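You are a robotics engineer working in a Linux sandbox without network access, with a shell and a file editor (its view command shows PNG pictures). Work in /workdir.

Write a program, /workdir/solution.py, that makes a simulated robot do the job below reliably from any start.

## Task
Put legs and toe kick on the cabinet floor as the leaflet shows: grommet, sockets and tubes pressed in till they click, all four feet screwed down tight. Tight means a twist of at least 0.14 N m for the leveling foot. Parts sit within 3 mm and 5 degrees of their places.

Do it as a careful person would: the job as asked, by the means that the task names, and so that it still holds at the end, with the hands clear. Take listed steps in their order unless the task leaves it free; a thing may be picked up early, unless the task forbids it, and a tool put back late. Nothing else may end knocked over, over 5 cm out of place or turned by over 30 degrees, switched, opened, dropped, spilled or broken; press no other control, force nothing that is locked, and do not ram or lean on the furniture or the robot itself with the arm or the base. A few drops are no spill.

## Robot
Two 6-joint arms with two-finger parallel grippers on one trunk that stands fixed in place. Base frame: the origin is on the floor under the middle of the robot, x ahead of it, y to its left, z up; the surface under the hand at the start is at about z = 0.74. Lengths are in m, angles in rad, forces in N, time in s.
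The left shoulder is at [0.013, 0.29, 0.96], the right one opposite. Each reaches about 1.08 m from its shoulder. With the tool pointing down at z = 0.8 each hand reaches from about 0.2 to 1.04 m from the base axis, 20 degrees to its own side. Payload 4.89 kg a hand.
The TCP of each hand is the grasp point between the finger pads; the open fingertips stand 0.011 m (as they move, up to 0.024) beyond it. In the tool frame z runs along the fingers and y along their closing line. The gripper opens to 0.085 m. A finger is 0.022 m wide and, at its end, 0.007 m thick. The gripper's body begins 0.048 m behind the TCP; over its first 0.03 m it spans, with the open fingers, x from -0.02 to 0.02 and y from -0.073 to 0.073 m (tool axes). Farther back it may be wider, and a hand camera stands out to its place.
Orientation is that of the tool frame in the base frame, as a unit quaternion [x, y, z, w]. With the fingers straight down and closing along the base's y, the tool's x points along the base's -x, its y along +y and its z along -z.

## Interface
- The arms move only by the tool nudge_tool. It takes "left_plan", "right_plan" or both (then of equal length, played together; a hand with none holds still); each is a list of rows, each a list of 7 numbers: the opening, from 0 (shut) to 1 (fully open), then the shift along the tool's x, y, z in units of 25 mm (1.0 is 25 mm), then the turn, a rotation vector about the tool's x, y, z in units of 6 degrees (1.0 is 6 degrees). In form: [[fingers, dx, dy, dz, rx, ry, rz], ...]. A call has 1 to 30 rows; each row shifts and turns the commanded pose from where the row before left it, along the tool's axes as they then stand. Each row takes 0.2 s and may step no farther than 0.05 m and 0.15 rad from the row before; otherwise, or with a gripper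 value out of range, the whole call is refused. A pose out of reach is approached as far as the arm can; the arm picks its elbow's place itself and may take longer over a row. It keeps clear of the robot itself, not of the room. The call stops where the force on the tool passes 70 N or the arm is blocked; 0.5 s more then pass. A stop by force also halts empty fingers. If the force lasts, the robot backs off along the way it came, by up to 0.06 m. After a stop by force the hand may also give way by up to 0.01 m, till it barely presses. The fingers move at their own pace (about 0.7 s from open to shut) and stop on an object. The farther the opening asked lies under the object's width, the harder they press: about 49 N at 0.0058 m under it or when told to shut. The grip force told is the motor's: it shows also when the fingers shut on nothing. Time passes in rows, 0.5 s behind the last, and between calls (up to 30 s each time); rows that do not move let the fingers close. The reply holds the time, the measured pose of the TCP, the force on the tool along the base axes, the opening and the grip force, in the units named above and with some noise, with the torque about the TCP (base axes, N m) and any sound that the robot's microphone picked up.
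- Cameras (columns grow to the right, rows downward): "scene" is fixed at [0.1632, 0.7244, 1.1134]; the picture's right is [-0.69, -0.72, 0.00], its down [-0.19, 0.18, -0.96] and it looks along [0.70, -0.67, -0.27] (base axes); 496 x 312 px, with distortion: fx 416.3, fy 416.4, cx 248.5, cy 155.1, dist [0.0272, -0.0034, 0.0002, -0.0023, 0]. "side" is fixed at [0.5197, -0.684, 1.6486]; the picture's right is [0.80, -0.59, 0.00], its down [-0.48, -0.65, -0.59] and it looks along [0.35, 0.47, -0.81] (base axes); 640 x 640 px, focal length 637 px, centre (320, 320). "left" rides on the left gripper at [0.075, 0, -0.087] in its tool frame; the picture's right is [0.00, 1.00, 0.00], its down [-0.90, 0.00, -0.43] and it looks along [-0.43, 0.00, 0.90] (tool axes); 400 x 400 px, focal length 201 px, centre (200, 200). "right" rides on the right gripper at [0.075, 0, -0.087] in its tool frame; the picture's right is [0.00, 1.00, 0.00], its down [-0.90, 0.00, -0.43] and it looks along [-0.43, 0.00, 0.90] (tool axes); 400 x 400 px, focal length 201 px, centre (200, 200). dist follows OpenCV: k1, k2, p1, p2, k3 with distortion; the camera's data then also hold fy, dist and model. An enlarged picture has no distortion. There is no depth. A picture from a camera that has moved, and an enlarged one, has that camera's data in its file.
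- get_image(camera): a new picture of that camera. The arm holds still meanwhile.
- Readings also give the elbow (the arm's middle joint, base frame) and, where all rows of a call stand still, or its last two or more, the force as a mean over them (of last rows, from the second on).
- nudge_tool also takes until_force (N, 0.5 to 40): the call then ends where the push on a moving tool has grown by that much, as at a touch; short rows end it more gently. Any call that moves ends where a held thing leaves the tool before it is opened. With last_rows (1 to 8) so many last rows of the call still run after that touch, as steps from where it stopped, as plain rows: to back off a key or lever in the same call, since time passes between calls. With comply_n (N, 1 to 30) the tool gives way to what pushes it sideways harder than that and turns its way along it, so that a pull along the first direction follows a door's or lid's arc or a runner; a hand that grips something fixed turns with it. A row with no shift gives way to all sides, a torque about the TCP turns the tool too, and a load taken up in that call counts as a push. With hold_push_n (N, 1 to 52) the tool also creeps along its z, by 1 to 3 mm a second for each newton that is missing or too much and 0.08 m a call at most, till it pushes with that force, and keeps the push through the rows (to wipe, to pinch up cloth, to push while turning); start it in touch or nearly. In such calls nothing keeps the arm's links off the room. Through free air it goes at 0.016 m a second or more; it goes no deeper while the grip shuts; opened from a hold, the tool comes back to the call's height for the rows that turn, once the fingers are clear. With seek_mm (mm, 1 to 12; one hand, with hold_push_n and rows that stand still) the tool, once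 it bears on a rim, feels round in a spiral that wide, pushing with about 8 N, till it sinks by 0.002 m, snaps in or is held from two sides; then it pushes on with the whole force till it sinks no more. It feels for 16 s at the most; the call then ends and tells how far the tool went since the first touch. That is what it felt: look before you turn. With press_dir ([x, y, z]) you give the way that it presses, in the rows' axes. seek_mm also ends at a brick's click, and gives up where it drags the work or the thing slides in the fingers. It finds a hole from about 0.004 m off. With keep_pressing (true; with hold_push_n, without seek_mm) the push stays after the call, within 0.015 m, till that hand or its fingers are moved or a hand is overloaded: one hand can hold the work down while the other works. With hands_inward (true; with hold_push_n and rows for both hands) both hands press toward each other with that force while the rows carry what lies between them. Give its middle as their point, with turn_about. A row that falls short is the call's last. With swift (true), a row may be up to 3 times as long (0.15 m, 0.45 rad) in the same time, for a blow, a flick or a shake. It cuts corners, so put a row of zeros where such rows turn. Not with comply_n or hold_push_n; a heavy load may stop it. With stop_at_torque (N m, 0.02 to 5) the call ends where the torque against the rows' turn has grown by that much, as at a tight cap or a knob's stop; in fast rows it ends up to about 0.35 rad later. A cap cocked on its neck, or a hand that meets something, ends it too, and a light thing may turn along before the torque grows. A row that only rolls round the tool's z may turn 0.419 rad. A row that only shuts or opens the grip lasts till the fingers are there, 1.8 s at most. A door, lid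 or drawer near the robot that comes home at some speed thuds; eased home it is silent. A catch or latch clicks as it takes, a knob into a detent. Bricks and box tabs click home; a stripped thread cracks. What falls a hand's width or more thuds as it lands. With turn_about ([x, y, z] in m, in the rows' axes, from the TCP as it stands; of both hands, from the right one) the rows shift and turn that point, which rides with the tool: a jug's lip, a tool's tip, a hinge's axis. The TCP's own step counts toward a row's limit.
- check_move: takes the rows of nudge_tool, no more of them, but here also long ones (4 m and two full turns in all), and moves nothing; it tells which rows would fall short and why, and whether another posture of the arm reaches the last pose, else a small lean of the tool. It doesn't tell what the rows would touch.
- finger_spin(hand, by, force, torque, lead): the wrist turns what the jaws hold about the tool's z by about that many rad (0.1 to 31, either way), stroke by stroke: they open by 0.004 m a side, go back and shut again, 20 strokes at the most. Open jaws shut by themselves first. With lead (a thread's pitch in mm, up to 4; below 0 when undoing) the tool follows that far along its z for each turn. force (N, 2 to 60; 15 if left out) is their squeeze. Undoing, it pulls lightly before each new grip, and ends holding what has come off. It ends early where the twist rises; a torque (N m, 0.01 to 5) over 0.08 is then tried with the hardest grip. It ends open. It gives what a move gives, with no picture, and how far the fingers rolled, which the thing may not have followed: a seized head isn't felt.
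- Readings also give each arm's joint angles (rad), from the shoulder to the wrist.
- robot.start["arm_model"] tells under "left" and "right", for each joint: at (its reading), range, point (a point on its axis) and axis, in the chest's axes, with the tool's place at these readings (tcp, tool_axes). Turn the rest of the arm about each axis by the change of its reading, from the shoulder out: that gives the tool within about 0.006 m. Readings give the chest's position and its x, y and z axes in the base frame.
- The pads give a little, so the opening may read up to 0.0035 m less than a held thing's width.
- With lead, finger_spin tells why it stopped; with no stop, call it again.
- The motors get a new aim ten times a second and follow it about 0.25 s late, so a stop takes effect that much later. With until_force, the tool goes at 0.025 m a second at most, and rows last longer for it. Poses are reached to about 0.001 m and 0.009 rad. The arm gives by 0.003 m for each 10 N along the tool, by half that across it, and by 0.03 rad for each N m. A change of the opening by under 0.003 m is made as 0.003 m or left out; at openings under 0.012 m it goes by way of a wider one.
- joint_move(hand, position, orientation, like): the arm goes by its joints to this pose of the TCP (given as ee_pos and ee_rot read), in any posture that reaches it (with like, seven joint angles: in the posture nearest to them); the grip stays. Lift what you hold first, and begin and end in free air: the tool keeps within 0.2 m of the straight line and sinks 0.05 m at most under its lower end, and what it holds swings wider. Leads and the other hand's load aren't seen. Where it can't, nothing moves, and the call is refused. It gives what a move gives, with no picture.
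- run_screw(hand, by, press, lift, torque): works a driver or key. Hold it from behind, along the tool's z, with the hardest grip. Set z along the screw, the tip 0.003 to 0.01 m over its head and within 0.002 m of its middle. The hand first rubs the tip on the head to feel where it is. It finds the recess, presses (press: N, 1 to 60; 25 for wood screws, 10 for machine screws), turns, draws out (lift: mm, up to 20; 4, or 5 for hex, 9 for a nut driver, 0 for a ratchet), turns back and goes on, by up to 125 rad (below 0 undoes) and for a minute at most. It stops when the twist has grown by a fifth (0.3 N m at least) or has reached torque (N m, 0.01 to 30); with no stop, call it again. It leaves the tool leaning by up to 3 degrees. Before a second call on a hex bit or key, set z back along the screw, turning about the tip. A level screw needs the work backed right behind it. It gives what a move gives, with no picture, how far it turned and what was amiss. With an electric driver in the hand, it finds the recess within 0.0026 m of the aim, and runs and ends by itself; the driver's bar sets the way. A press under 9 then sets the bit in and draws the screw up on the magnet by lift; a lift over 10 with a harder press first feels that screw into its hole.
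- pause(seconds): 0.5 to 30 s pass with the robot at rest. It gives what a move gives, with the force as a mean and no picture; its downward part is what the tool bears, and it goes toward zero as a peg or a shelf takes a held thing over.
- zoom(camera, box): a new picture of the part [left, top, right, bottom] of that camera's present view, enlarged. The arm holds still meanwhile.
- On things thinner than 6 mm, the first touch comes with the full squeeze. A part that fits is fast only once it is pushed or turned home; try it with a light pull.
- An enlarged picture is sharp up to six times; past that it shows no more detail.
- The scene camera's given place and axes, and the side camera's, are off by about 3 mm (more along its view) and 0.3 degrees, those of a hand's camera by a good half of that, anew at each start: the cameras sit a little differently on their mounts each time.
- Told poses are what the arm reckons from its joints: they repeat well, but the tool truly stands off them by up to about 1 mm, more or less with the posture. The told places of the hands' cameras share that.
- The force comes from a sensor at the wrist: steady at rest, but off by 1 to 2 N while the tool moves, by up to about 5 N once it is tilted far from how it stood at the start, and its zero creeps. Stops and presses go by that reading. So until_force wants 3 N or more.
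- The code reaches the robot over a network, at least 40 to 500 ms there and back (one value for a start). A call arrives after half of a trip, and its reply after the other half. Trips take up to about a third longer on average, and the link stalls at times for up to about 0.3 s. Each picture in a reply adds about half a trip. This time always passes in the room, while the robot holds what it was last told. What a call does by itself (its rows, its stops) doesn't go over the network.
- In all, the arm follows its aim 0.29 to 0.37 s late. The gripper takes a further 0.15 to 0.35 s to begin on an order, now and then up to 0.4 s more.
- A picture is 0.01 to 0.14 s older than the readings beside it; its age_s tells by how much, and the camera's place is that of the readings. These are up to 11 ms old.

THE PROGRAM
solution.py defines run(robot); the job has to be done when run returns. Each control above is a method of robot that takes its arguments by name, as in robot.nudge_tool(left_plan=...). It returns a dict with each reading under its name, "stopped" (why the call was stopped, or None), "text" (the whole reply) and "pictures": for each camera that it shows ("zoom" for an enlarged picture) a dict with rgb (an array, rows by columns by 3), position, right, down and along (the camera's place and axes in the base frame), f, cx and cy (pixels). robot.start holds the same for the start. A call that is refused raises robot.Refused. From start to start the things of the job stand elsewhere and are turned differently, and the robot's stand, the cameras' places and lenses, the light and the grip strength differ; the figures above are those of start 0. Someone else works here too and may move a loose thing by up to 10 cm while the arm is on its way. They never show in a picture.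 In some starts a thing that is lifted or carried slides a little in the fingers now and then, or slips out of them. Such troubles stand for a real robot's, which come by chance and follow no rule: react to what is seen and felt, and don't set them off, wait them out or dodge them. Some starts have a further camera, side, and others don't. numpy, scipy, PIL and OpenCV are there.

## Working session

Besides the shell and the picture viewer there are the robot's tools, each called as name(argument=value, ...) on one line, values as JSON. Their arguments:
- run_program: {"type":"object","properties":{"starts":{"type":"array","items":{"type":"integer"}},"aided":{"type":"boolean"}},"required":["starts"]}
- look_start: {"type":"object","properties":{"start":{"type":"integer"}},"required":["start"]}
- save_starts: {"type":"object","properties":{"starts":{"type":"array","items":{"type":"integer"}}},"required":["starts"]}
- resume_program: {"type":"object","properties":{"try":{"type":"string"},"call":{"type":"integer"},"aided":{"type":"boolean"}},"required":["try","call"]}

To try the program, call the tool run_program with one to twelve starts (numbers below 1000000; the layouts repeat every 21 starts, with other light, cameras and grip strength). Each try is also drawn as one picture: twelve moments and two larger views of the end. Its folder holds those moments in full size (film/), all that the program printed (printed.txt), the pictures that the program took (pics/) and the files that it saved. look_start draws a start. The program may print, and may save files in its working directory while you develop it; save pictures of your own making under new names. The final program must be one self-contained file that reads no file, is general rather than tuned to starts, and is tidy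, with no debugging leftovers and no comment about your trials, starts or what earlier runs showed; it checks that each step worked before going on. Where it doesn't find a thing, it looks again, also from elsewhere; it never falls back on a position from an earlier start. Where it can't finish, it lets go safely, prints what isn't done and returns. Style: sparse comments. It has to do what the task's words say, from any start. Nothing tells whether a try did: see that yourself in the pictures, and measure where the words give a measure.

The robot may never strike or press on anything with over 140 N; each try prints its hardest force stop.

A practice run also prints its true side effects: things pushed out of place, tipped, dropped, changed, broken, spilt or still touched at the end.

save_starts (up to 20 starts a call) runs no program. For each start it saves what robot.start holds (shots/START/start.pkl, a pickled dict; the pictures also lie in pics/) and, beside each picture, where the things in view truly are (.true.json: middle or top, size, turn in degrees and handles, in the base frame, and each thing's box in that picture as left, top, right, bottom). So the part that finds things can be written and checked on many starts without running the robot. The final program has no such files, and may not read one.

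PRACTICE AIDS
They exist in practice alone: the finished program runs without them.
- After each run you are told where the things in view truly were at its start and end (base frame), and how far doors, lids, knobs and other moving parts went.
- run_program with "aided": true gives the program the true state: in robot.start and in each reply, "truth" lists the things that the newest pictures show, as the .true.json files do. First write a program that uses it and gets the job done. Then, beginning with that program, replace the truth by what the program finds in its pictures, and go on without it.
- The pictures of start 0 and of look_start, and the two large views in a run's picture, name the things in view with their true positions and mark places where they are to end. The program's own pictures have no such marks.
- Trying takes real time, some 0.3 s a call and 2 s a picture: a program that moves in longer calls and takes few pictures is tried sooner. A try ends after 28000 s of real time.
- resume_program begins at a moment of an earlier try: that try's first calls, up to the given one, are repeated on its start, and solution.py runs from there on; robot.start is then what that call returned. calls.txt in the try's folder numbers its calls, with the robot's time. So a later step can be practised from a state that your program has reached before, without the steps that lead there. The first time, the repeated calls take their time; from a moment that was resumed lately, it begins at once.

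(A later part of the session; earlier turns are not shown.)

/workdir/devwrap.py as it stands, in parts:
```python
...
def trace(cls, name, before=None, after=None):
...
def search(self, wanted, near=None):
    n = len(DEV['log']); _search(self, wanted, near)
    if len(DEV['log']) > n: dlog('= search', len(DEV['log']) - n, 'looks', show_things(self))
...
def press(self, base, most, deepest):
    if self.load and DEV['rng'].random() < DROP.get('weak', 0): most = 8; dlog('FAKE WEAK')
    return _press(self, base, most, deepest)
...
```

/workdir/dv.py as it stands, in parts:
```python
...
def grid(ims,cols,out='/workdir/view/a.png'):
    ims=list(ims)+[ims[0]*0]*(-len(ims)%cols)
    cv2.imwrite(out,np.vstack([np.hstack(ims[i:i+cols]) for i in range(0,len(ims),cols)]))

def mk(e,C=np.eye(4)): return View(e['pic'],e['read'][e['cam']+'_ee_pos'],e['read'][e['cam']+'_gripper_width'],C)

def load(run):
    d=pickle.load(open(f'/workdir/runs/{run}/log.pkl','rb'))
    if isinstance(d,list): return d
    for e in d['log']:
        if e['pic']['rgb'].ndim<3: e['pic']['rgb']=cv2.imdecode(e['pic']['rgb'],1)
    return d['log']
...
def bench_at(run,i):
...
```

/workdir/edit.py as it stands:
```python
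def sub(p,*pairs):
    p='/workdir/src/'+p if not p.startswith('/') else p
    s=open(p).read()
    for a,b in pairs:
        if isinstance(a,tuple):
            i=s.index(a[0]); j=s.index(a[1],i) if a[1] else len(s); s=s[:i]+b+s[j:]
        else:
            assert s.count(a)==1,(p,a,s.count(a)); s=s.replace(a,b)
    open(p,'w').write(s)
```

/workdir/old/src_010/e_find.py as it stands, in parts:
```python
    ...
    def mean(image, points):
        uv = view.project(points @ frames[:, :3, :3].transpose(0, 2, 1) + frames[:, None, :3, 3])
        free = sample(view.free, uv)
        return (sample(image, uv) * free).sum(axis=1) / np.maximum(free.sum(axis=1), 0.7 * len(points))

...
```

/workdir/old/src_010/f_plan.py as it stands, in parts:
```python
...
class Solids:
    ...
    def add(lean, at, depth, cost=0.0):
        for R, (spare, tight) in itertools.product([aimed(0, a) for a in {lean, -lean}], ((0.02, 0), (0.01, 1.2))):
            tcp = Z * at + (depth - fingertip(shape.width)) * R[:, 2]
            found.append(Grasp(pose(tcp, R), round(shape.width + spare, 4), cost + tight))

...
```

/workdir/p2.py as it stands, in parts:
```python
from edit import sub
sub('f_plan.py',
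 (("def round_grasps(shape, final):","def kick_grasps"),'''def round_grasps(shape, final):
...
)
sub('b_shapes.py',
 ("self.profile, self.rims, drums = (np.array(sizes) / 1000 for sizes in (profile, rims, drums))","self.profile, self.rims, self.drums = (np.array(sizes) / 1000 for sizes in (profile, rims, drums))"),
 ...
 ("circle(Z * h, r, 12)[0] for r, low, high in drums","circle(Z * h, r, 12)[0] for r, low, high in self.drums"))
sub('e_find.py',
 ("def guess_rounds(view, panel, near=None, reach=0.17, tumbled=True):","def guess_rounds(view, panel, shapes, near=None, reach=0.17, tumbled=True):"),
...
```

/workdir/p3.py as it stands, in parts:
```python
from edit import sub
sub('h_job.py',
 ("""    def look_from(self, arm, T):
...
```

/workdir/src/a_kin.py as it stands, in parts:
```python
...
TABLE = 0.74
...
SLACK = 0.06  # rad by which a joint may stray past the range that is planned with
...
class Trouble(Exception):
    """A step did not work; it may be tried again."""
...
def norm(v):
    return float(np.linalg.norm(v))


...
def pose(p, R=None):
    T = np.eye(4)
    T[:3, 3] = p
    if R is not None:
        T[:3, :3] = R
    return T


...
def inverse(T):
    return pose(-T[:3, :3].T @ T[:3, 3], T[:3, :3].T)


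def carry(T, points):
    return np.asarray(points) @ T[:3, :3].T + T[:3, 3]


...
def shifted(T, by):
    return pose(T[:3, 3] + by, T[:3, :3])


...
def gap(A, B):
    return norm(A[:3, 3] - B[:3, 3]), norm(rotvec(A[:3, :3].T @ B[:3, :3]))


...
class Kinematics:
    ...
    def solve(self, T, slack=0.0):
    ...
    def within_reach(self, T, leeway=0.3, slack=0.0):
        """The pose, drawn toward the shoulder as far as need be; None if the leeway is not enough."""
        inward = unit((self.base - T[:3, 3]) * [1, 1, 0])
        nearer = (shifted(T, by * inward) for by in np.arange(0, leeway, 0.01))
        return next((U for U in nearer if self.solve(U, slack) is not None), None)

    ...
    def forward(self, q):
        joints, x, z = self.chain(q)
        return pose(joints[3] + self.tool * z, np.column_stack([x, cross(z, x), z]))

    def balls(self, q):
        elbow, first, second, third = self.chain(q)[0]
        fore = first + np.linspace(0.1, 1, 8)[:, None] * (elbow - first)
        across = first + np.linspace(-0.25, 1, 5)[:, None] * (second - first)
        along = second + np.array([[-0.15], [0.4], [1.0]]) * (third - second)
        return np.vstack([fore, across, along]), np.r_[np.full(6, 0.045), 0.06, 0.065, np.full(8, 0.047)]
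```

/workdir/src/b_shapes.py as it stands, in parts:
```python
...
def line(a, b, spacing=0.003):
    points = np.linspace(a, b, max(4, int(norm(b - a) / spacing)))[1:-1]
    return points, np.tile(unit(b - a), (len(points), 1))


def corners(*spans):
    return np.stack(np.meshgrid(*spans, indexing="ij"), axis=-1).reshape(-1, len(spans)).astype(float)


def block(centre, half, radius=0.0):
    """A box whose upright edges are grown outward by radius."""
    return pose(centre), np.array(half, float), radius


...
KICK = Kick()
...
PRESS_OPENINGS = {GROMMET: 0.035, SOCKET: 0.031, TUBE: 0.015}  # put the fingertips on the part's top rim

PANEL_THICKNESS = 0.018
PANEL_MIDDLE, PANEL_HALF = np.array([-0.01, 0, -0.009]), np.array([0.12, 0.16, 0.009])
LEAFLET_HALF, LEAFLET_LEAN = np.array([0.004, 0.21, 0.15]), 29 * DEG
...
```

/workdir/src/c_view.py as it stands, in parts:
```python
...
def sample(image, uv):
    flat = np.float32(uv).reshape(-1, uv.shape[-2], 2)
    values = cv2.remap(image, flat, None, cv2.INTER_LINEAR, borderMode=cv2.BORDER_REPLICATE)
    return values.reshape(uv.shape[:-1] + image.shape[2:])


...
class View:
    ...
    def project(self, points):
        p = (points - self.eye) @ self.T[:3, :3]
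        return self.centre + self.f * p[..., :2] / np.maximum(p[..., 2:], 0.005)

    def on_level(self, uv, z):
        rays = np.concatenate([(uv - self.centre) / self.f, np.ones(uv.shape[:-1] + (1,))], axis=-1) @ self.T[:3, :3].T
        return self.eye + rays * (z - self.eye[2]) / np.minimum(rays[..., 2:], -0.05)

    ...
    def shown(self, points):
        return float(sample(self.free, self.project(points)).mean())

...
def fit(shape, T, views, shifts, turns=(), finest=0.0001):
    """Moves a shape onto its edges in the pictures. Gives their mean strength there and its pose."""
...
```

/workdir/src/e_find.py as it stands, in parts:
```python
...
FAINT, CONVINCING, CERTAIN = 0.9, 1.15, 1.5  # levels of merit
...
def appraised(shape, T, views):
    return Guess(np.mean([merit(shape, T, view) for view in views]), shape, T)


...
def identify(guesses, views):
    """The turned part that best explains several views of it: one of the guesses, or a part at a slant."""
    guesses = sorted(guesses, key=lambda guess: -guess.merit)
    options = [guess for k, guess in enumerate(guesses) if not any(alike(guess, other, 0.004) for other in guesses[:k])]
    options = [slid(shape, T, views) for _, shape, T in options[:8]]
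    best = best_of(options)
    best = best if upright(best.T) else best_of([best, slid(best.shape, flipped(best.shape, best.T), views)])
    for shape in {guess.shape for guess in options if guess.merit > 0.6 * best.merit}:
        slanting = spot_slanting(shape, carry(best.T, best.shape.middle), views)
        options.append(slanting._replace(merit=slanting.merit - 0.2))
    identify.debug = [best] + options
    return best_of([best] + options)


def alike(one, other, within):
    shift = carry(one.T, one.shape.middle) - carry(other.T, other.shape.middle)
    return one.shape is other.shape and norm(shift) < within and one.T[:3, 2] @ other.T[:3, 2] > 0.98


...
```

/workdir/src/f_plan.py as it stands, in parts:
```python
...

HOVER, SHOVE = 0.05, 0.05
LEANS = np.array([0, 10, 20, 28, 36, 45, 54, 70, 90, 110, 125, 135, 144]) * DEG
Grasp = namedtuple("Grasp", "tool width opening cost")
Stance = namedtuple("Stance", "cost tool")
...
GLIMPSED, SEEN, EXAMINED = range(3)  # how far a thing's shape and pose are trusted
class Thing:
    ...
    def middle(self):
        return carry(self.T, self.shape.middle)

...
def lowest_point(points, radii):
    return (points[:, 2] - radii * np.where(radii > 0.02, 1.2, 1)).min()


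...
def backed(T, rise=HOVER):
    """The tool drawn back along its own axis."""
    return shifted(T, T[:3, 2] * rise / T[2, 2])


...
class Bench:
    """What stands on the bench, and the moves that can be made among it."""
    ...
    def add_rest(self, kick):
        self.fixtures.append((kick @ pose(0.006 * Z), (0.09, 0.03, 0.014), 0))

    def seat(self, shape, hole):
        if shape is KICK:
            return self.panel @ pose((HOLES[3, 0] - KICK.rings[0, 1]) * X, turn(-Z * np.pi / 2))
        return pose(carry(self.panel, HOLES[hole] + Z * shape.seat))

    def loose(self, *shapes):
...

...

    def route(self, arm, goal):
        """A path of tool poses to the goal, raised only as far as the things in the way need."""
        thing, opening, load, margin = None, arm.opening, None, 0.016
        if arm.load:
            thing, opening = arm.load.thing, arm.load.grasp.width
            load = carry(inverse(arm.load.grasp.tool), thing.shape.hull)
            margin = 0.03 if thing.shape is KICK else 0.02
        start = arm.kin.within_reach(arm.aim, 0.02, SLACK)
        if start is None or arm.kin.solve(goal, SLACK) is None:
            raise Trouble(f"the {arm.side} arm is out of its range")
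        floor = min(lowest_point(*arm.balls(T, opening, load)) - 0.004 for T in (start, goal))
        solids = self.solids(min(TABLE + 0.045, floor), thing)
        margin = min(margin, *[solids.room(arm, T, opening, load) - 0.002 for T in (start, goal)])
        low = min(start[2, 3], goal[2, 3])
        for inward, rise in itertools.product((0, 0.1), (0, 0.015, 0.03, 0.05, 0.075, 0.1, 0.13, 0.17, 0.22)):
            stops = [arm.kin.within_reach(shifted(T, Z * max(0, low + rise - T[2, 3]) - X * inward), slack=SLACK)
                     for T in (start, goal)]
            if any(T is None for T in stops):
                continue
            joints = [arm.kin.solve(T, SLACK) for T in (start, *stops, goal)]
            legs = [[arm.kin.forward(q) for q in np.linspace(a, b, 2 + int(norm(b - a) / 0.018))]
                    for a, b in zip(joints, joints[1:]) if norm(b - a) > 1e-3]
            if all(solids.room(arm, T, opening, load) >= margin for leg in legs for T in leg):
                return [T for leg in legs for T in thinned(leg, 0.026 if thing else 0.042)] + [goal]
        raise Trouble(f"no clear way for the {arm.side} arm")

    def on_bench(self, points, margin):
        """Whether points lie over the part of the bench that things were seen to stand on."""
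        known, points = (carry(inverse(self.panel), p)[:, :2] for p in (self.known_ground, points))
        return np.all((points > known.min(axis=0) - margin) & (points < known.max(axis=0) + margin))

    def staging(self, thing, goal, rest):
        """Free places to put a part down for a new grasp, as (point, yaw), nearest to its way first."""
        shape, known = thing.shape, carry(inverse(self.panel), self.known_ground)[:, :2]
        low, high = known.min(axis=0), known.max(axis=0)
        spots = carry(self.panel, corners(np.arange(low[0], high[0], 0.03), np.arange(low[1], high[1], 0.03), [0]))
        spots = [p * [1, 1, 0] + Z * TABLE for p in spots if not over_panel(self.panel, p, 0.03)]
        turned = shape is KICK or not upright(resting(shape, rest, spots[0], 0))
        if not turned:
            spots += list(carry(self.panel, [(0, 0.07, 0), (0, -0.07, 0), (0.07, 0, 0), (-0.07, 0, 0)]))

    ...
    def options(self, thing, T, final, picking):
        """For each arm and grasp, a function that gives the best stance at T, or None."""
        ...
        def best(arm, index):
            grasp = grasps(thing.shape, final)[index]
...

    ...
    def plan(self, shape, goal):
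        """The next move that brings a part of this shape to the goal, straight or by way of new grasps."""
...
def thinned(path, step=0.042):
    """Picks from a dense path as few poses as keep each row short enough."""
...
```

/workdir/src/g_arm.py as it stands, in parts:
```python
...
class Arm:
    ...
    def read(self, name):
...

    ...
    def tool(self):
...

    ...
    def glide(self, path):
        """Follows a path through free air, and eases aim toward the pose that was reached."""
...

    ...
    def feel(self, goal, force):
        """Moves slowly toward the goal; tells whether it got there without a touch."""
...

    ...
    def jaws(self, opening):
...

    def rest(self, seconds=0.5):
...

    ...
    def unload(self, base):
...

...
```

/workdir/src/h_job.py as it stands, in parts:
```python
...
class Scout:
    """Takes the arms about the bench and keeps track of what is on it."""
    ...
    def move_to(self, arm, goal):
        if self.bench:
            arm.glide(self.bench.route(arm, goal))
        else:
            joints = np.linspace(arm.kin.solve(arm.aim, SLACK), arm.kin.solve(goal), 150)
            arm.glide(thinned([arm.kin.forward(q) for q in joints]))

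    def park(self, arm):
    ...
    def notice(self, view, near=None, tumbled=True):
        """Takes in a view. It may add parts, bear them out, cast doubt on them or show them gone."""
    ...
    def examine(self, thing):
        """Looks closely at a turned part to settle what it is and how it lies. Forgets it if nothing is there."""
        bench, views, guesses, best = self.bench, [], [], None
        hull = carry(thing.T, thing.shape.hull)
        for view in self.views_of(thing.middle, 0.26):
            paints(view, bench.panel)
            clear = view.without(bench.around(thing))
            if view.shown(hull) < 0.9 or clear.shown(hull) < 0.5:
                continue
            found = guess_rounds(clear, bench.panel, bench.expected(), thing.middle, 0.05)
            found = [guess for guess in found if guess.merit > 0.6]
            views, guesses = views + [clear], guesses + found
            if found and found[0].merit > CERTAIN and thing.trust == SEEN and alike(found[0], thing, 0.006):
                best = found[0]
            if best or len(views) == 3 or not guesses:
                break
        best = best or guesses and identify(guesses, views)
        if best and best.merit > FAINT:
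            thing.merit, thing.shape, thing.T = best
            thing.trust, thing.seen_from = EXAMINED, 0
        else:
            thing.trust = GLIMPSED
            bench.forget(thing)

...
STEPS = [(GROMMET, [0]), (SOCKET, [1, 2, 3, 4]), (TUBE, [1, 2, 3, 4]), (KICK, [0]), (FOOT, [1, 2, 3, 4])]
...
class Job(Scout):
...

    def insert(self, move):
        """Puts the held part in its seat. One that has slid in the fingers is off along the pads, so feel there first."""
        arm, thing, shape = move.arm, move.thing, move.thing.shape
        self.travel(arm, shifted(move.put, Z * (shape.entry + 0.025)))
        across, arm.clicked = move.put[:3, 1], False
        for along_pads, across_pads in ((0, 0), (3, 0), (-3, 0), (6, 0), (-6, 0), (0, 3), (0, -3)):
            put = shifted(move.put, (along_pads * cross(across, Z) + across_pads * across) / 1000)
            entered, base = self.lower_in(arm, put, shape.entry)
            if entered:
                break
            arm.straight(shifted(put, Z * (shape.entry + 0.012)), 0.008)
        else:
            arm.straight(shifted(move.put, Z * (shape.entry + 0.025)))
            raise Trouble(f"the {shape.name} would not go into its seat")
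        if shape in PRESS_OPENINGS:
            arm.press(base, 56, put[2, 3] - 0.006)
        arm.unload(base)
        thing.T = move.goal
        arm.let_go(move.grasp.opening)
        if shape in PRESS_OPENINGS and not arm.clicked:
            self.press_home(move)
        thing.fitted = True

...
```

```bash
cd /workdir && cp -r src old/src_014 && cat dv.py && cat t6.py t16.py && ls runs | tail -5 && ls runs/014* | head -20
```

```text
import glob,pickle,json
src=''.join(open(f).read() for f in sorted(glob.glob('/workdir/src/*.py')))
exec(compile(src,'solution','exec'))
np.set_printoptions(precision=4,suppress=True,linewidth=170)
def draw(view,items,k=2,gain=1.0,mask=True):
    im=np.clip(255*(view.rgb/255)**gain,0,255).astype(np.uint8)[:,:,::-1]
    im=cv2.resize(im,None,fx=k,fy=k,interpolation=cv2.INTER_CUBIC)
    if mask:
        cs,_=cv2.findContours(cv2.resize((view.free>0.5).astype(np.uint8),None,fx=k,fy=k,interpolation=cv2.INTER_NEAREST),cv2.RETR_LIST,cv2.CHAIN_APPROX_NONE); cv2.drawContours(im,cs,-1,(255,100,0),1)
    for it in items:
        shape,T=it[:2]
        o=Outline(shape,T,view)
        for p,ou in zip((view.project(o.points[o.seen])+0.5)*k-0.5,o.outer[o.seen]): cv2.circle(im,tuple((p*16).round().astype(int).tolist()),12,(0,0,255) if ou else (0,255,0),-1,cv2.LINE_AA,4)
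        if len(it)>2: cv2.putText(im,it[2],tuple(((view.project(T[:3,3]))*k+[-25,-12*k]).astype(int).tolist()),0,0.45,(255,0,255),1)
    return im
def grid(ims,cols,out='/workdir/view/a.png'):
    ims=list(ims)+[ims[0]*0]*(-len(ims)%cols)
    cv2.imwrite(out,np.vstack([np.hstack(ims[i:i+cols]) for i in range(0,len(ims),cols)]))

def mk(e,C=np.eye(4)): return View(e['pic'],e['read'][e['cam']+'_ee_pos'],e['read'][e['cam']+'_gripper_width'],C)

def load(run):
    d=pickle.load(open(f'/workdir/runs/{run}/log.pkl','rb'))
    if isinstance(d,list): return d
    for e in d['log']:
        if e['pic']['rgb'].ndim<3: e['pic']['rgb']=cv2.imdecode(e['pic']['rgb'],1)
    return d['log']
SH={s.name:s for s in (GROMMET,SOCKET,TUBE,FOOT,KICK)}

def true_pose(t):
    """approximate pose of a round part from a truth entry (axis sign from tilt, heading unknown)"""
    return np.array(t['centre'])
def bench_at(run,i):
    import os
    d=pickle.load(open(f'/workdir/runs/{run}/log.pkl','rb')); L=load(run); e=L[i]
    s0=pickle.load(open('/workdir/shots/3/start.pkl','rb')); s0['arm_model']=d['model']; s0['chest position']=d['chest']
    class R: start=s0
    arms=[Arm(R,'left'),Arm(R,'right')]
    for a in arms: a.aim=a.home
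    B=Bench(e['panel'],arms)
    if 'fix' in e: B.fixtures,B.screens,B.known_ground=e['fix']
    else:
        f=f'/workdir/runs/{run}/lf.pkl'
        if not os.path.exists(f):
            C={x['cam']:x['C'] for x in L}
            pickle.dump(find_leaflet([mk(x,C[x['cam']]) for x in L[:18]],e['panel']),open(f,'wb'))
        B.add_leaflet(pickle.load(open(f,'rb')))
        first=next(x for x in L if any(n=='tube' for n,T,f in x['things']))
        B.fixtures.append((next(T for n,T,f in first['things'] if n=='toe kick')@pose(Z*0.006),(0.09,0.03,0.014),0))
        B.known_ground+=[T[:3,3] for n,T,f in first['things']]
    for n,T,f in e['things']:
        t=Thing(Guess(2,SH[n],T),SEEN); t.fitted=f; B.things.append(t)
    return B
from dv import *
import sys
ims=[]
for a in sys.argv[1:]:
    run,i=a.split(':'); e=load(run)[int(i)]; v=mk(e,e['C'])
    items=[(SH[e['load']],v.tool@e['hold'])] if e['load'] else [(SH[n],T) for n,T,f in e['things']]
    ims.append(draw(v,items,2,0.8)[150:750,100:700] if e['load'] else cv2.resize(draw(v,items,2,0.8),(600,600),interpolation=cv2.INTER_AREA))
grid(ims,min(3,len(ims)))
from dv import *
import sys,time
run,i,name,hole=sys.argv[1],int(sys.argv[2]),sys.argv[3].replace('_',' '),int(sys.argv[4])
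B=bench_at(run,i); sh=SH[name]
for t in B.things:
    if not t.fitted: print(t.shape.name,t.middle,'tilt',round(np.arccos(np.clip(t.T[2,2],-1,1))/DEG),'axis',t.T[:3,2].round(2))
print('panel',B.panel[:3,3],'leaflet',B.fixtures[0][0][:3,3],'rest',B.fixtures[1][0][:3,3])
for t in B.loose(sh):
    picks=B.options(t,t.T,False,True)
    for arm in B.arms:
        ok=[(k,g) for k,g in enumerate(grasps(sh,False)) if picks(arm,k)]
        print(arm.side,sorted({(round(lean_of(g.tool)/DEG),g.cost,g.width) for k,g in ok}))
t0=time.time(); m=B.plan(sh,B.seat(sh,hole)); print('plan',m and (m.arm.side,round(m.cost,1),round(lean_of(m.pick)/DEG),round(lean_of(m.put)/DEG),m.goal[:3,3],m.final,m.grasp.cost),round(time.time()-t0,1))
014_start18
014_start2
014_start20
014_start3
014_start8
runs/014_start0:
calls.txt
film
film.png
log.pkl
pics
printed.txt
solution.py
trace.txt

runs/014_start1:
calls.txt
film
film.png
log.pkl
pics
printed.txt
solution.py
trace.txt
```

```bash
cd /workdir && cat > t22.py <<'E'
from dv import *
import sys
ims=[]
for run in sys.argv[1:]:
    L=load(run); fix=L[-1]['fix'][0][1]; K=fix[0]@pose(-0.006*Z)
    c=[]
    for i,e in enumerate(L):
        if not any(n=='toe kick' and f for n,T,f in e['things']): continue
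        v=mk(e,e['C']); P=carry(K,corners((-0.1,0.1),(-0.04,0.04),[0]))
        if v.shown(P)>0.99: c.append((norm(v.eye-K[:3,3]),i))
    print(run,K[:3,3],sorted(c)[:3])
    for d,i in sorted(c)[:2]:
        e=L[i]; v=mk(e,e['C'])
        G=corners(np.arange(-0.06,0.06,0.0004),np.arange(-0.12,0.12,0.0004),[0]).reshape(300,600,3)[...,[1,0,2]]
        im=np.clip(255*(sample(v.rgb,v.project(carry(K,G)))/255)**0.7,0,255).astype(np.uint8)[...,::-1].copy()
        def px(p):
            q=carry(inverse(K),v.on_level(v.project(carry(K,p)),K[2,3])); return ((q[:,:2]+[0.12,0.06])/0.0004).round().astype(np.int32)
        def box(c,h,col):
            V=corners(*zip(np.array(c)-h,np.array(c)+h)); p=px(V)
            for a,b in itertools.combinations(range(8),2):
                if np.count_nonzero(V[a]-V[b])==1: cv2.line(im,tuple(p[a].tolist()),tuple(p[b].tolist()),col,1)
        box([0,0,-0.004],np.array([0.09,0.03,0.004]),(0,0,255))
        for p in corners((-0.07,0.07),(-0.0165,0.0165),[0.01]): box(p,np.array([0.012,0.007,0.01]),(0,255,0))
        ims.append(im)
grid(ims,2)
E
python3 t22.py 014_start0 014_start2 014_start12 014_start16
```

```text
014_start0 [0.8058 0.1965 0.7487] [(0.2938456121937552, 192), (0.3014108469212761, 191), (0.3131278501147019, 199)]
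014_start2 [0.9024 0.2221 0.749 ] [(0.25737573492453397, 240), (0.2576728027305064, 138), (0.2583105845765118, 267)]
014_start12 [0.785  0.1674 0.748 ] [(0.30665557631839174, 78), (0.32484975325349874, 73), (0.32800060285233834, 86)]
014_start16 [0.839  0.2287 0.749 ] [(0.4153964268567373, 72), (0.43601260926528335, 76), (0.43609029174811237, 58)]
```

View /workdir/view/a.png

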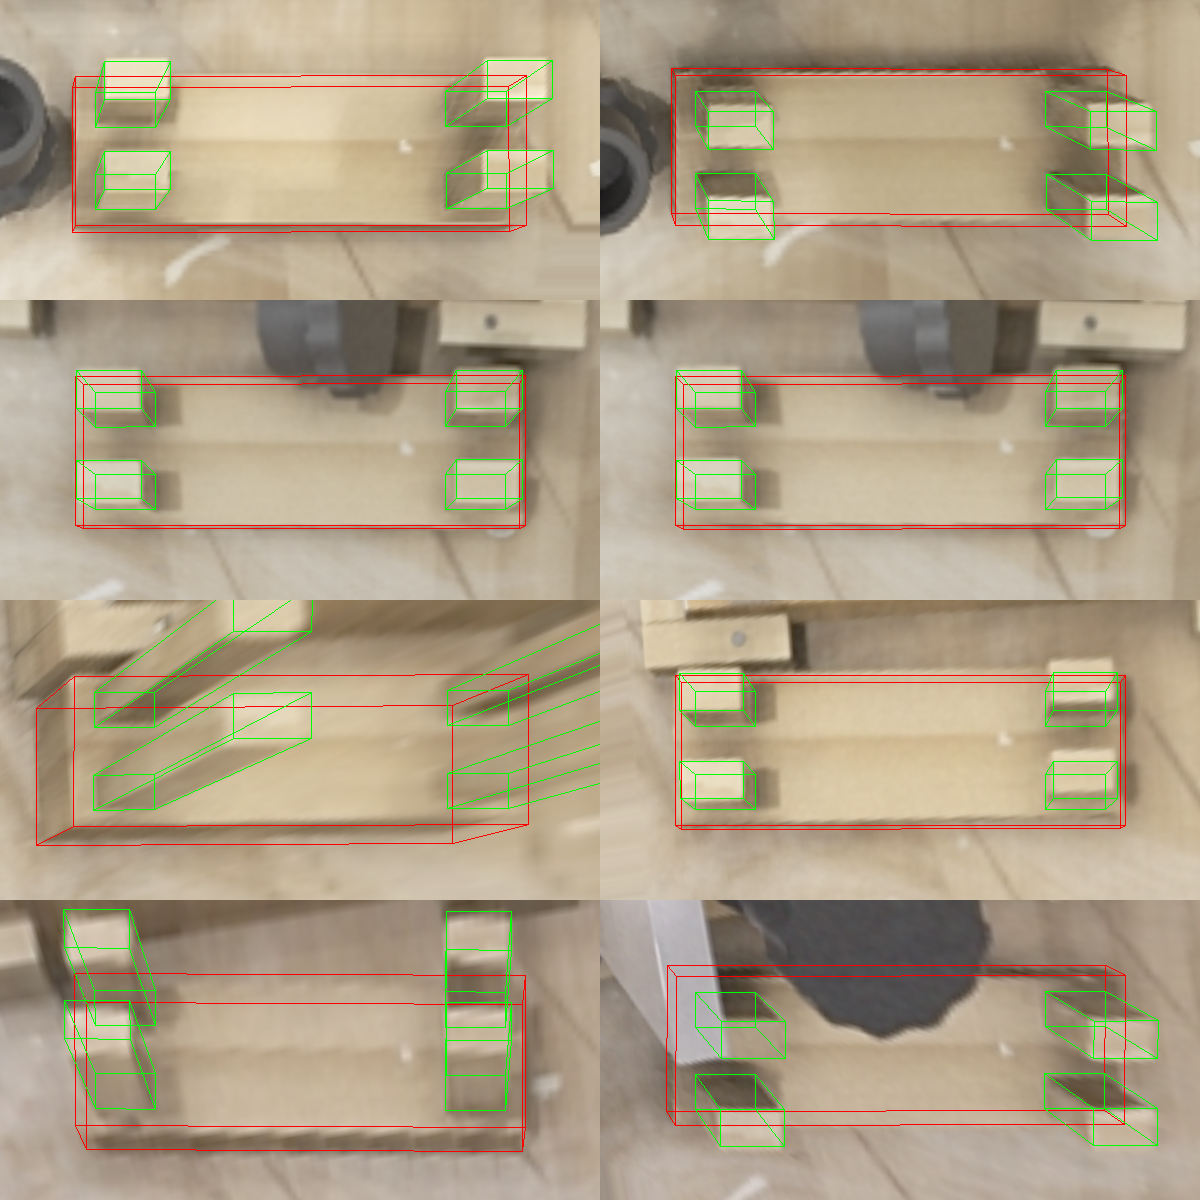

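```bash
cd /workdir && cat > t23.py <<'E'
import glob,re,collections,sys
S=collections.defaultdict(list)
for f in sorted(sum([glob.glob(f'runs/{r}_start*/trace.txt') for r in sys.argv[1:]],[])):
    name=None; fake=False
    for l in open(f):
        m=re.search(r'= plan (left|right) (\w+)',l)
        if m: name=m.group(2)
        if 'FAKE TILT' in l: fake=True
        if 'PICK_UP' in l: fake=False
        m=re.search(r'= lower_in (True|False) off \[(.*)\]',l)
        if m: S[name,fake,m.group(1)].append(float(m.group(2).split()[2]))
import numpy as np
for k in sorted(S): 
    v=np.sort(S[k]); print(k,len(v),np.percentile(v,[0,10,50,90]).round(1),v[-8:])
E
python3 t23.py 010 011 012 013 014; grep -n "#" runs/014_start2/trace.txt | grep -B14 -A3 "107" | grep -A17 -m1 "FAKE TILT" | cut -c1-200 | head -5; grep -h "stopped by\|force" runs/014_start2/trace.txt | grep -v until | head -3 | cut -c1-250
```

```text
('foot', False, 'True') 63 [-1.1 -0.5  0.3  1. ] [0.9 1.  1.2 1.4 1.5 4.1 5.8 6.5]
('foot', True, 'False') 9 [ 9.7  9.8 13.2 13.7] [ 9.8 10.5 13.  13.2 13.2 13.3 13.6 14.2]
('foot', True, 'True') 21 [-0.6 -0.3  0.6  2.4] [1.2 1.4 1.4 1.4 2.3 2.4 2.7 2.8]
('grommet', False, 'True') 33 [0.8 1.  1.7 2.3] [2.1 2.1 2.2 2.2 2.3 2.3 2.4 3.8]
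('grommet', True, 'True') 5 [0.4 0.6 1.7 2.5] [0.4 0.9 1.7 2.  2.9]
('socket', False, 'False') 1 [12.3 12.3 12.3 12.3] [12.3]
('socket', False, 'True') 120 [-0.8  0.7  1.4  2.2] [2.4 2.4 2.4 2.4 2.5 2.5 2.7 4. ]
('socket', True, 'False') 20 [ 8.4  8.8  9.8 11. ] [10.1 10.4 10.5 10.5 10.8 11.  11.2 11.7]
('socket', True, 'True') 26 [0.  1.3 5.3 8. ] [7.6 7.8 7.8 7.9 8.  8.  8.  8. ]
('toe', False, 'True') 14 [-1.1 -0.5  0.6  1.7] [0.5 0.6 0.6 0.8 1.1 1.3 1.9 7.1]
('toe', True, 'True') 4 [0.9 1.  1.2 1.5] [0.9 1.2 1.3 1.6]
('tube', False, 'False') 14 [19.1 20.1 23.6 26.2] [23.5 23.8 24.2 24.3 24.3 24.9 26.8 28.4]
('tube', False, 'True') 96 [0.7 1.3 2.2 3.2] [3.5 3.5 3.5 3.6 3.6 3.6 4.8 9.3]
('tube', True, 'False') 27 [16.7 19.1 20.5 23.5] [21.2 21.8 22.1 22.3 23.5 23.5 23.8 25.7]
('tube', True, 'True') 25 [ 0.2  1.3  2.8 10. ] [ 3.8  4.1  5.5  6.5  8.3 11.1 11.4 12.2]
[ 149.1 #69]   . r 5 o=56  [1.0602, -0.3446, 0.8324] F [0.9, -1.1, 0.3] M [0.14, 0.14, 0.08] w 0.0 35.0  forced drop
[ 354.9 #157]   . r 5 o=48  [0.9016, -0.2468, 0.8333] F [0.4, -1.4, -0.2] M [0.2, 0.04, 0.04] w 0.0 32.5  forced drop
[ 564.5 #233]   . r 12 o=0  [0.9559, -0.1659, 0.8567] F [0.9, -0.9, 0.7] M [0.13, 0.14, 0.04] w 0.0 27.9  forced drop
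```

```bash
cd /workdir && python3 - <<'E'
from edit import sub
sub('a_kin.py',
("""    def balls(self, q):""",
'''    def sweep(self, *stops):
        """A dense path of poses through the stops, straight in the joints between them."""
        joints = [self.solve(T, SLACK) for T in stops]
        return [self.forward(q) for a, b in zip(joints, joints[1:]) for q in np.linspace(a, b, 2 + int(norm(b - a) / 0.018))]

    def balls(self, q):'''))
sub('f_plan.py',
("HOVER, SHOVE = 0.05, 0.05\n","HOVER, SHOVE = 0.05, 0.05\nRISES = np.array([0, 0.015, 0.03, 0.05, 0.075, 0.1, 0.13, 0.17, 0.22])\n"),
("""        self.fixtures.append((kick @ pose(0.006 * Z), (0.09, 0.03, 0.014), 0))
""","""        self.fixtures += [(kick @ T, half, radius) for T, half, radius in KICK_REST]
"""),
(("    def route(self, arm, goal):","    def on_bench"),
'''    def route(self, arm, goal):
        """A path of tool poses to the goal that rises only where things are in the way. A load is carried low."""
        thing, opening, load, margin = None, arm.opening, None, 0.016
        if arm.load:
            thing, opening = arm.load.thing, arm.load.grasp.width
            load = carry(inverse(arm.load.grasp.tool), thing.shape.hull)
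            margin = 0.03 if thing.shape is KICK else 0.02
        start = arm.kin.within_reach(arm.aim, 0.02, SLACK)
        if start is None or arm.kin.solve(goal, SLACK) is None:
            raise Trouble(f"the {arm.side} arm is out of its range")
        floor = min(lowest_point(*arm.balls(T, opening, load)) - 0.004 for T in (start, goal))
        solids = self.solids(min(TABLE + 0.045, floor), thing)

        def room(T):
            return -1.0 if T is None else solids.room(arm, T, opening, load)

        def at_height(T, z, inward=0):
            return arm.kin.within_reach(shifted(T, Z * (z - T[2, 3]) - X * inward), slack=SLACK)

        def clear_height(T):
            low, rooms = min(start[2, 3], goal[2, 3]) if thing else T[2, 3], []
            while len(rooms) < len(RISES) and max(rooms, default=0) < margin:
                rooms.append(room(at_height(T, low + RISES[len(rooms)])))
            return low + RISES[np.argmax(rooms)]

        least = min(margin, room(start), room(goal)) - 0.002
        for inward, extra in itertools.product((0, 0.1), (0, 0.015, 0.05, 0.1)):
            ends = [at_height(T, T[2, 3], inward) for T in (start, goal)]
            if any(T is None for T in ends):
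                continue
            track = thinned(arm.kin.sweep(*ends), 0.015)
            way = np.cumsum([0] + [np.dot(gap(A, B), [1, 0.1]) for A, B in zip(track, track[1:])])
            slopes = np.maximum(np.abs(way[:, None] - way) - 0.02, 0)
            heights = (np.array([clear_height(T) for T in track]) - slopes).max(axis=1) + extra
            stops = [at_height(T, z) for T, z in zip(track, heights)]
            if all(T is not None for T in stops):
                legs = [arm.kin.sweep(*leg) for leg in ([start, stops[0]], stops, [stops[-1], goal])]
                if all(room(T) >= least for leg in legs for T in leg):
                    return [T for leg in legs for T in thinned(leg, 0.026 if thing else 0.042)] + [goal]
        raise Trouble(f"no clear way for the {arm.side} arm")

'''))
sub('b_shapes.py',
("PANEL_THICKNESS = 0.018\n","""KICK_REST = [block(-0.004 * Z, (0.09, 0.03, 0.004)),
             *[block(post, (0.012, 0.007, 0.01)) for post in corners((-0.07, 0.07), (-0.0165, 0.0165), [0.01])]]
PANEL_THICKNESS = 0.018
"""))
sub('e_find.py',
("""    for shape in {guess.shape""","""    perched = appraised(best.shape, fit(best.shape, best.T, views, [0.006 * X, 0.006 * Y, 0.012 * Z])[1], views)
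    options.append(perched._replace(merit=perched.merit - 0.1))
    for shape in {guess.shape"""),
("is: one of" if False else "one of the guesses, or a part at a slant.","a guess, or a part that is perched or at a slant."))
sub('h_job.py',
("""            joints = np.linspace(arm.kin.solve(arm.aim, SLACK), arm.kin.solve(goal), 150)
            arm.glide(thinned([arm.kin.forward(q) for q in joints]))
""","""            arm.glide(thinned(arm.kin.sweep(arm.aim, goal)))
"""),
("""            if found and found[0].merit > CERTAIN and thing.trust == SEEN and alike(found[0], thing, 0.006):
""","""            if not doubted and found and found[0].merit > CERTAIN and alike(found[0], thing, 0.006):
"""),
("""        hull = carry(thing.T, thing.shape.hull)
        for view in self.views_of""","""        hull, doubted = carry(thing.T, thing.shape.hull), thing.trust != SEEN or thing.failed
        for view in self.views_of"""),
("""        if shape in PRESS_OPENINGS:
            arm.press(base, 56""","""        if shape in PRESS_OPENINGS:
            if arm.tool[2, 3] - put[2, 3] > 0.004:
                self.grip_anew(arm, put, base)
            arm.press(base, 56"""),
("""    def insert(self, move):""",'''    def grip_anew(self, arm, put, base):
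        """Loosens the grip on a part that has stuck on its way in, so that it rights itself and drops."""
        arm.unload(base)
        arm.jaws(arm.load.grasp.width + 0.006)
        arm.rest()
        arm.feel(shifted(put, 0.002 * Z), 5)
        arm.jaws(0)
        arm.rest()

    def insert(self, move):'''))
E
cat > t24.py <<'E'
# route test: for random plans in logged benches, compare the load's heights
from dv import *
import sys,time
old={}; exec(''.join(open(f).read() for f in sorted(glob.glob('/workdir/old/src_014/*.py'))),old)
import types
oldroute=types.FunctionType(old['Bench'].route.__code__,globals())
def stats(B,arm,path):
    P=np.array([T[:3,3] for T in path]); st=[gap(A,C) for A,C in zip([arm.aim]+path,path)]
    return f"n{len(path)} zmean {(P[:,2].mean()-TABLE)*100:.1f} max {(P[:,2].max()-TABLE)*100:.1f} step {max(s[0] for s in st):.3f} {max(s[1] for s in st):.3f}"
for run in sys.argv[1:]:
    L=load(run); seen=set()
    for i,e in enumerate(L):
        k=sum(f for n,T,f in e['things'])
        if k in seen or not e['things'] or i<20 or k not in (1,4,6,8,9,10,13): continue
        shape,hole=[(s,h) for s,hs in STEPS for h in hs][k]
        B=bench_at(run,i)
        if not B.loose(shape): continue
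        seen.add(k); m=B.plan(shape,B.seat(shape,hole))
        if not m: continue
        arm=m.arm; arm.load=m; arm.aim=shifted(m.pick,Z*HOVER); g=shifted(m.put,Z*(shape.entry+0.025 if m.final else HOVER))
        out=[]
        for f in (oldroute,Bench.route):
            t0=time.time()
            try: out.append(stats(B,arm,f(B,arm,g))+f' {time.time()-t0:.2f}s')
            except Trouble as t: out.append(str(t))
        arm.load=None; arm.aim=arm.home
        try: out.append(stats(B,arm,B.route(arm,backed(m.pick))))
        except Trouble as t: out.append(str(t))
        print(run[4:],shape.name,hole,' | '.join(out))
E
timeout 500 python3 t24.py 014_start12 014_start16 014_start1 2>&1 | cut -c1-210 | head -30
```

```text
start12 socket 1 n22 zmean 9.9 max 10.1 step 0.025 0.033 0.03s | n23 zmean 9.0 max 10.1 step 0.026 0.034 0.07s | n28 zmean 20.0 max 29.0 step 0.042 0.047
start12 socket 4 n23 zmean 11.2 max 11.7 step 0.026 0.013 0.08s | n23 zmean 9.7 max 11.7 step 0.026 0.013 0.09s | n20 zmean 20.8 max 29.0 step 0.042 0.050
start12 tube 2 n26 zmean 13.9 max 17.7 step 0.024 0.139 0.13s | n20 zmean 10.7 max 12.7 step 0.025 0.138 0.10s | n16 zmean 18.5 max 29.0 step 0.038 0.139
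start12 tube 4 n19 zmean 8.7 max 9.2 step 0.026 0.021 0.06s | n19 zmean 7.7 max 7.7 step 0.026 0.021 0.08s | n20 zmean 19.6 max 29.0 step 0.041 0.069
start12 toe kick 0 n24 zmean 19.3 max 20.5 step 0.023 0.123 0.10s | n24 zmean 20.5 max 22.9 step 0.024 0.137 0.11s | n18 zmean 21.1 max 29.0 step 0.042 0.008
start12 foot 1 n22 zmean 14.0 max 17.0 step 0.026 0.024 0.07s | n24 zmean 12.6 max 18.4 step 0.026 0.024 0.09s | n15 zmean 18.8 max 29.0 step 0.042 0.034
start12 foot 4 n27 zmean 13.8 max 18.6 step 0.026 0.140 0.19s | n19 zmean 9.5 max 10.1 step 0.025 0.139 0.12s | n15 zmean 17.3 max 29.0 step 0.041 0.108
start16 socket 1 n14 zmean 9.1 max 9.4 step 0.026 0.020 0.04s | n18 zmean 8.5 max 9.2 step 0.026 0.020 0.07s | n20 zmean 19.0 max 29.0 step 0.042 0.033
start16 socket 4 n17 zmean 11.1 max 12.0 step 0.026 0.098 0.08s | n17 zmean 9.5 max 11.6 step 0.026 0.100 0.07s | n21 zmean 21.0 max 29.1 step 0.042 0.042
start16 tube 2 n28 zmean 10.7 max 12.6 step 0.024 0.140 0.11s | n28 zmean 10.3 max 12.7 step 0.023 0.139 0.12s | n27 zmean 17.5 max 29.0 step 0.019 0.139
start16 tube 4 n34 zmean 17.2 max 20.8 step 0.025 0.140 0.25s | n26 zmean 14.0 max 17.8 step 0.025 0.140 0.17s | n22 zmean 20.6 max 29.0 step 0.040 0.132
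start16 toe kick 0 n24 zmean 19.4 max 20.5 step 0.024 0.128 0.12s | n23 zmean 20.4 max 23.0 step 0.025 0.128 0.13s | n17 zmean 21.7 max 29.0 step 0.042 0.018
start16 foot 1 n19 zmean 13.8 max 17.0 step 0.025 0.025 0.09s | n22 zmean 12.2 max 18.4 step 0.025 0.025 0.09s | n13 zmean 18.7 max 29.0 step 0.042 0.041
start16 foot 4 n47 zmean 17.9 max 18.6 step 0.026 0.028 0.10s | n41 zmean 14.0 max 18.5 step 0.025 0.028 0.15s | n19 zmean 20.4 max 29.0 step 0.040 0.032
start1 socket 1 n14 zmean 9.1 max 9.4 step 0.026 0.033 0.03s | n18 zmean 8.7 max 9.3 step 0.026 0.033 0.06s | n23 zmean 19.1 max 29.0 step 0.041 0.045
start1 socket 4 n19 zmean 9.1 max 9.4 step 0.026 0.024 0.04s | n23 zmean 8.8 max 9.4 step 0.026 0.024 0.09s | n19 zmean 21.2 max 29.0 step 0.042 0.036
start1 tube 2 n26 zmean 12.5 max 15.2 step 0.026 0.139 0.17s | n23 zmean 10.5 max 12.7 step 0.026 0.139 0.15s | n13 zmean 17.0 max 29.0 step 0.042 0.139
start1 tube 4 n7 zmean 7.6 max 7.6 step 0.015 0.124 0.02s | n11 zmean 7.6 max 7.6 step 0.015 0.124 0.03s | n14 zmean 18.7 max 29.0 step 0.042 0.012
start1 toe kick 0 n22 zmean 19.4 max 20.4 step 0.026 0.132 0.12s | n23 zmean 20.1 max 22.9 step 0.024 0.117 0.14s | n18 zmean 22.0 max 29.0 step 0.042 0.001
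start1 foot 1 n19 zmean 13.9 max 17.1 step 0.026 0.016 0.12s | n22 zmean 12.5 max 18.4 step 0.026 0.017 0.12s | n15 zmean 18.1 max 29.0 step 0.039 0.024
start1 foot 4 n28 zmean 12.7 max 16.1 step 0.025 0.140 0.15s | n22 zmean 9.6 max 10.1 step 0.026 0.139 0.12s | n19 zmean 19.6 max 29.0 step 0.041 0.139
```

```bash
cd /workdir && python3 - <<'E'
from edit import sub
sub('f_plan.py',("RISES = np.array([0, 0.015, 0.03, 0.05, 0.075, 0.1, 0.13, 0.17, 0.22])","RISES = np.r_[0:0.12:0.01, 0.12:0.23:0.02]"))
sub('/workdir/dv.py',("    for n,T,f in e['things']:\n        t=Thing","    if len(B.fixtures)==2: K=B.fixtures[1][0]@pose(-0.006*Z); B.fixtures=B.fixtures[:1]; B.add_rest(K)\n    for n,T,f in e['things']:\n        t=Thing"))
E
for s in 0 2; do grep -n "FAILED\|= plan None" runs/014_start$s/trace.txt | head -4 | cut -c1-150;  awk '/LOOK/{l=$NF} /FAILED/{print l, $0}' runs/014_start$s/trace.txt | cut -c1-150; done
```

```text
1720:[3371.9 #1662] = plan None
1772:[3493.2 #1732] = plan None
1777:[3493.2 #1732] FAILED foot 4 no foot could be brought to its place
335 [3493.2 #1732] FAILED foot 4 no foot could be brought to its place
1359:[2524.0 #1219] = plan None
1427:[2682.5 #1304] = plan None
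1432:[2682.5 #1304] FAILED foot 3 no foot could be brought to its place
1434:[2682.5 #1304] = plan None
264 [2682.5 #1304] FAILED foot 3 no foot could be brought to its place
267 [2708.8 #1314] FAILED foot 4 no foot could be brought to its place
```

```bash
cd /workdir && (timeout 280 python3 t16.py 014_start0 335 foot 4 2>&1 | cut -c1-250 | head; timeout 250 python3 t16.py 014_start2 264 foot 3 2>&1 | cut -c1-250 | head); cat t20.py | head -30
```

```text
panel [ 0.8349 -0.0496  0.758 ] leaflet [ 1.1345 -0.0303  0.8712] rest [0.8059 0.1965 0.7447]
plan None 0.0
foot [0.9097 0.1793 0.7647] tilt 76 axis [0.96 0.13 0.24]
panel [ 0.885  -0.0002  0.7581] leaflet [1.1941 0.0465 0.8712] rest [0.9024 0.2221 0.745 ]
left [(90, 3, np.float64(0.054)), (90, 4.2, np.float64(0.054)), (110, 0.5, np.float64(0.054)), (110, 1.7, np.float64(0.054))]
right []
plan ('left', np.float64(8.7), 35, 35, array([0.7855, 0.2438, 0.7604]), False, 0.5) 7.9
from dv import *
import time
L=load('013_start16'); B=bench_at('013_start16',68)
V=[mk(L[i],L[i]['C']) for i in (66,67,68)]
g=find_kick(V,B.panel,B.hiding(t for t in B.things if t.fitted)); print(g.merit,g.T[:3].round(3))
B.things=[t for t in B.things if t.shape is not KICK]+[Thing(g,EXAMINED)]
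t0=time.time(); m=B.plan(KICK,B.seat(KICK,0)); print('plan',m and (m.arm.side,round(m.cost,1),round(lean_of(m.pick)/DEG),round(lean_of(m.put)/DEG),m.goal[:3,3],m.final,m.grasp.cost),round(time.time()-t0,1))
for run,i,n in (('013_start12',50,'tube'),('013_start15',-1,'tube')):
    B=bench_at(run,i); t=B.loose(SH[n])[0]; t0=time.time(); p=B.shove(t); print(t.middle,t.T[:3,2],p and (p[0].side,p[1][:3,3],p[2][:3,3]-p[1][:3,3],lean_of(p[1])/DEG),time.time()-t0)
    t0=time.time(); m=B.plan(TUBE,B.seat(TUBE,4)); print('plan',m and (m.arm.side,round(m.cost,1),round(lean_of(m.pick)/DEG),round(lean_of(m.put)/DEG),m.goal[:3,3],m.final,m.grasp.cost),round(time.time()-t0,1))
```

```bash
cd /workdir && cat > t25.py <<'E'
from dv import *
import sys
run,i0,i1=sys.argv[1],int(sys.argv[2]),int(sys.argv[3])
L=load(run); B=bench_at(run,i0)
print([(t['centre'],t['tilt']) for t in L[i1]['truth'] if 'foot' in t['name']])
S=Scout.__new__(Scout); S.bench=B; S.arms=B.arms
for i in range(i0,i1+1):
    S.notice(mk(L[i],L[i]['C'])); print(i,[(t.shape.name,t.middle.round(3),round(t.merit,2),round(t.T[2,2],2)) for t in B.things if not t.fitted and t.merit>1.1])
E
awk '/LOOK/{l=$NF} /slipped/{print l, $0}' runs/014_start0/trace.txt | tail -3 | cut -c1-100; timeout 500 python3 t25.py 014_start0 300 308 | cut -c1-300
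```

```text
181 [1949.5 #967]   !! Lost the foot slipped out of the fingers
188 [2242.4 #1101]   !! Lost the foot slipped out of the fingers
196 [2533.2 #1225]   !! Lost the foot slipped out of the fingers
[([0.901, -0.164, 0.848], 0), ([0.769, 0.065, 0.848], 0), ([0.819, 0.2, 0.766], 0), ([0.899, 0.066, 0.848], 0)]
300 [('foot', array([0.823, 0.205, 0.758]), np.float64(1.93), np.float64(1.0))]
301 [('foot', array([0.82 , 0.2  , 0.758]), np.float64(2.24), np.float64(1.0))]
302 [('foot', array([0.82 , 0.2  , 0.758]), np.float64(2.24), np.float64(1.0))]
303 [('foot', array([0.82 , 0.2  , 0.758]), np.float64(2.24), np.float64(1.0))]
304 [('foot', array([0.82 , 0.2  , 0.758]), np.float64(2.24), np.float64(1.0))]
305 [('foot', array([0.82 , 0.2  , 0.758]), np.float64(2.24), np.float64(1.0))]
306 [('foot', array([0.82 , 0.2  , 0.758]), np.float64(2.24), np.float64(1.0))]
307 [('foot', array([0.82 , 0.2  , 0.758]), np.float64(2.24), np.float64(1.0))]
308 [('foot', array([0.82 , 0.2  , 0.758]), np.float64(2.24), np.float64(1.0))]
```

```bash
cd /workdir && cat t19.py; awk '/LOOK/{l=$NF} /did not close|= examine socket/{print l, $0}' runs/014_start18/trace.txt | grep -B2 -m2 "did not close" | cut -c1-190
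```

```text
from dv import *
import sys
for a in sys.argv[1:]:
    run,idx,p=a.split(':'); L=load(run); p=np.array([float(x) for x in p.split(',')]); idx=[int(i) for i in idx.split(',')]
    B=bench_at(run,idx[-1]); V=[]; G=[]
    for i in idx:
        v=mk(L[i],L[i]['C']); paints(v,B.panel); v=v.without(B.hiding(t for t in B.things if norm(t.middle-p)>0.03)); V.append(v)
        g=[g for g in guess_rounds(v,B.panel,p,0.05) if g.merit>0.6]; G+=g
        print(' ',i,[(x.shape.name,round(np.arccos(x.T[2,2])/DEG),round(x.merit,2)) for x in g[:4]])
    g=identify(G,V[-3:]); print(run,g.shape.name,round(np.arccos(g.T[2,2])/DEG),carry(g.T,g.shape.middle),[(x.shape.name,round(np.arccos(x.T[2,2])/DEG),round(x.merit,2)) for x in identify.debug])
73 [ 797.0 #423] = examine socket [0.8188 0.0384 0.7775] est 0 m1.87 tr2 TRUE  d=[ 0.2  5.6 10.5] yaw=60.0 tilt=0
88 [ 883.6 #470]   = examine socket [0.8201 0.0388 0.7775] est 0 m1.86 tr2 TRUE  d=[-1.1  5.2 10.5] yaw=60.0 tilt=0
89 [ 908.0 #480]   !! Trouble the fingers did not close on the socket
90 [ 919.3 #485] = examine socket [ 1.0184 -0.2598  0.7595] est 0 m1.93 tr2 TRUE  d=[ 0.6  0.8 -0.5] yaw=-95.0 tilt=0
105 [1045.8 #555] = examine socket [0.8263 0.0314 0.7775] est 0 m1.78 tr2 TRUE  d=[-1.3  5.6 10.5] yaw=64.0 tilt=0
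106 [1067.6 #564]   !! Trouble the fingers did not close on the socket
```

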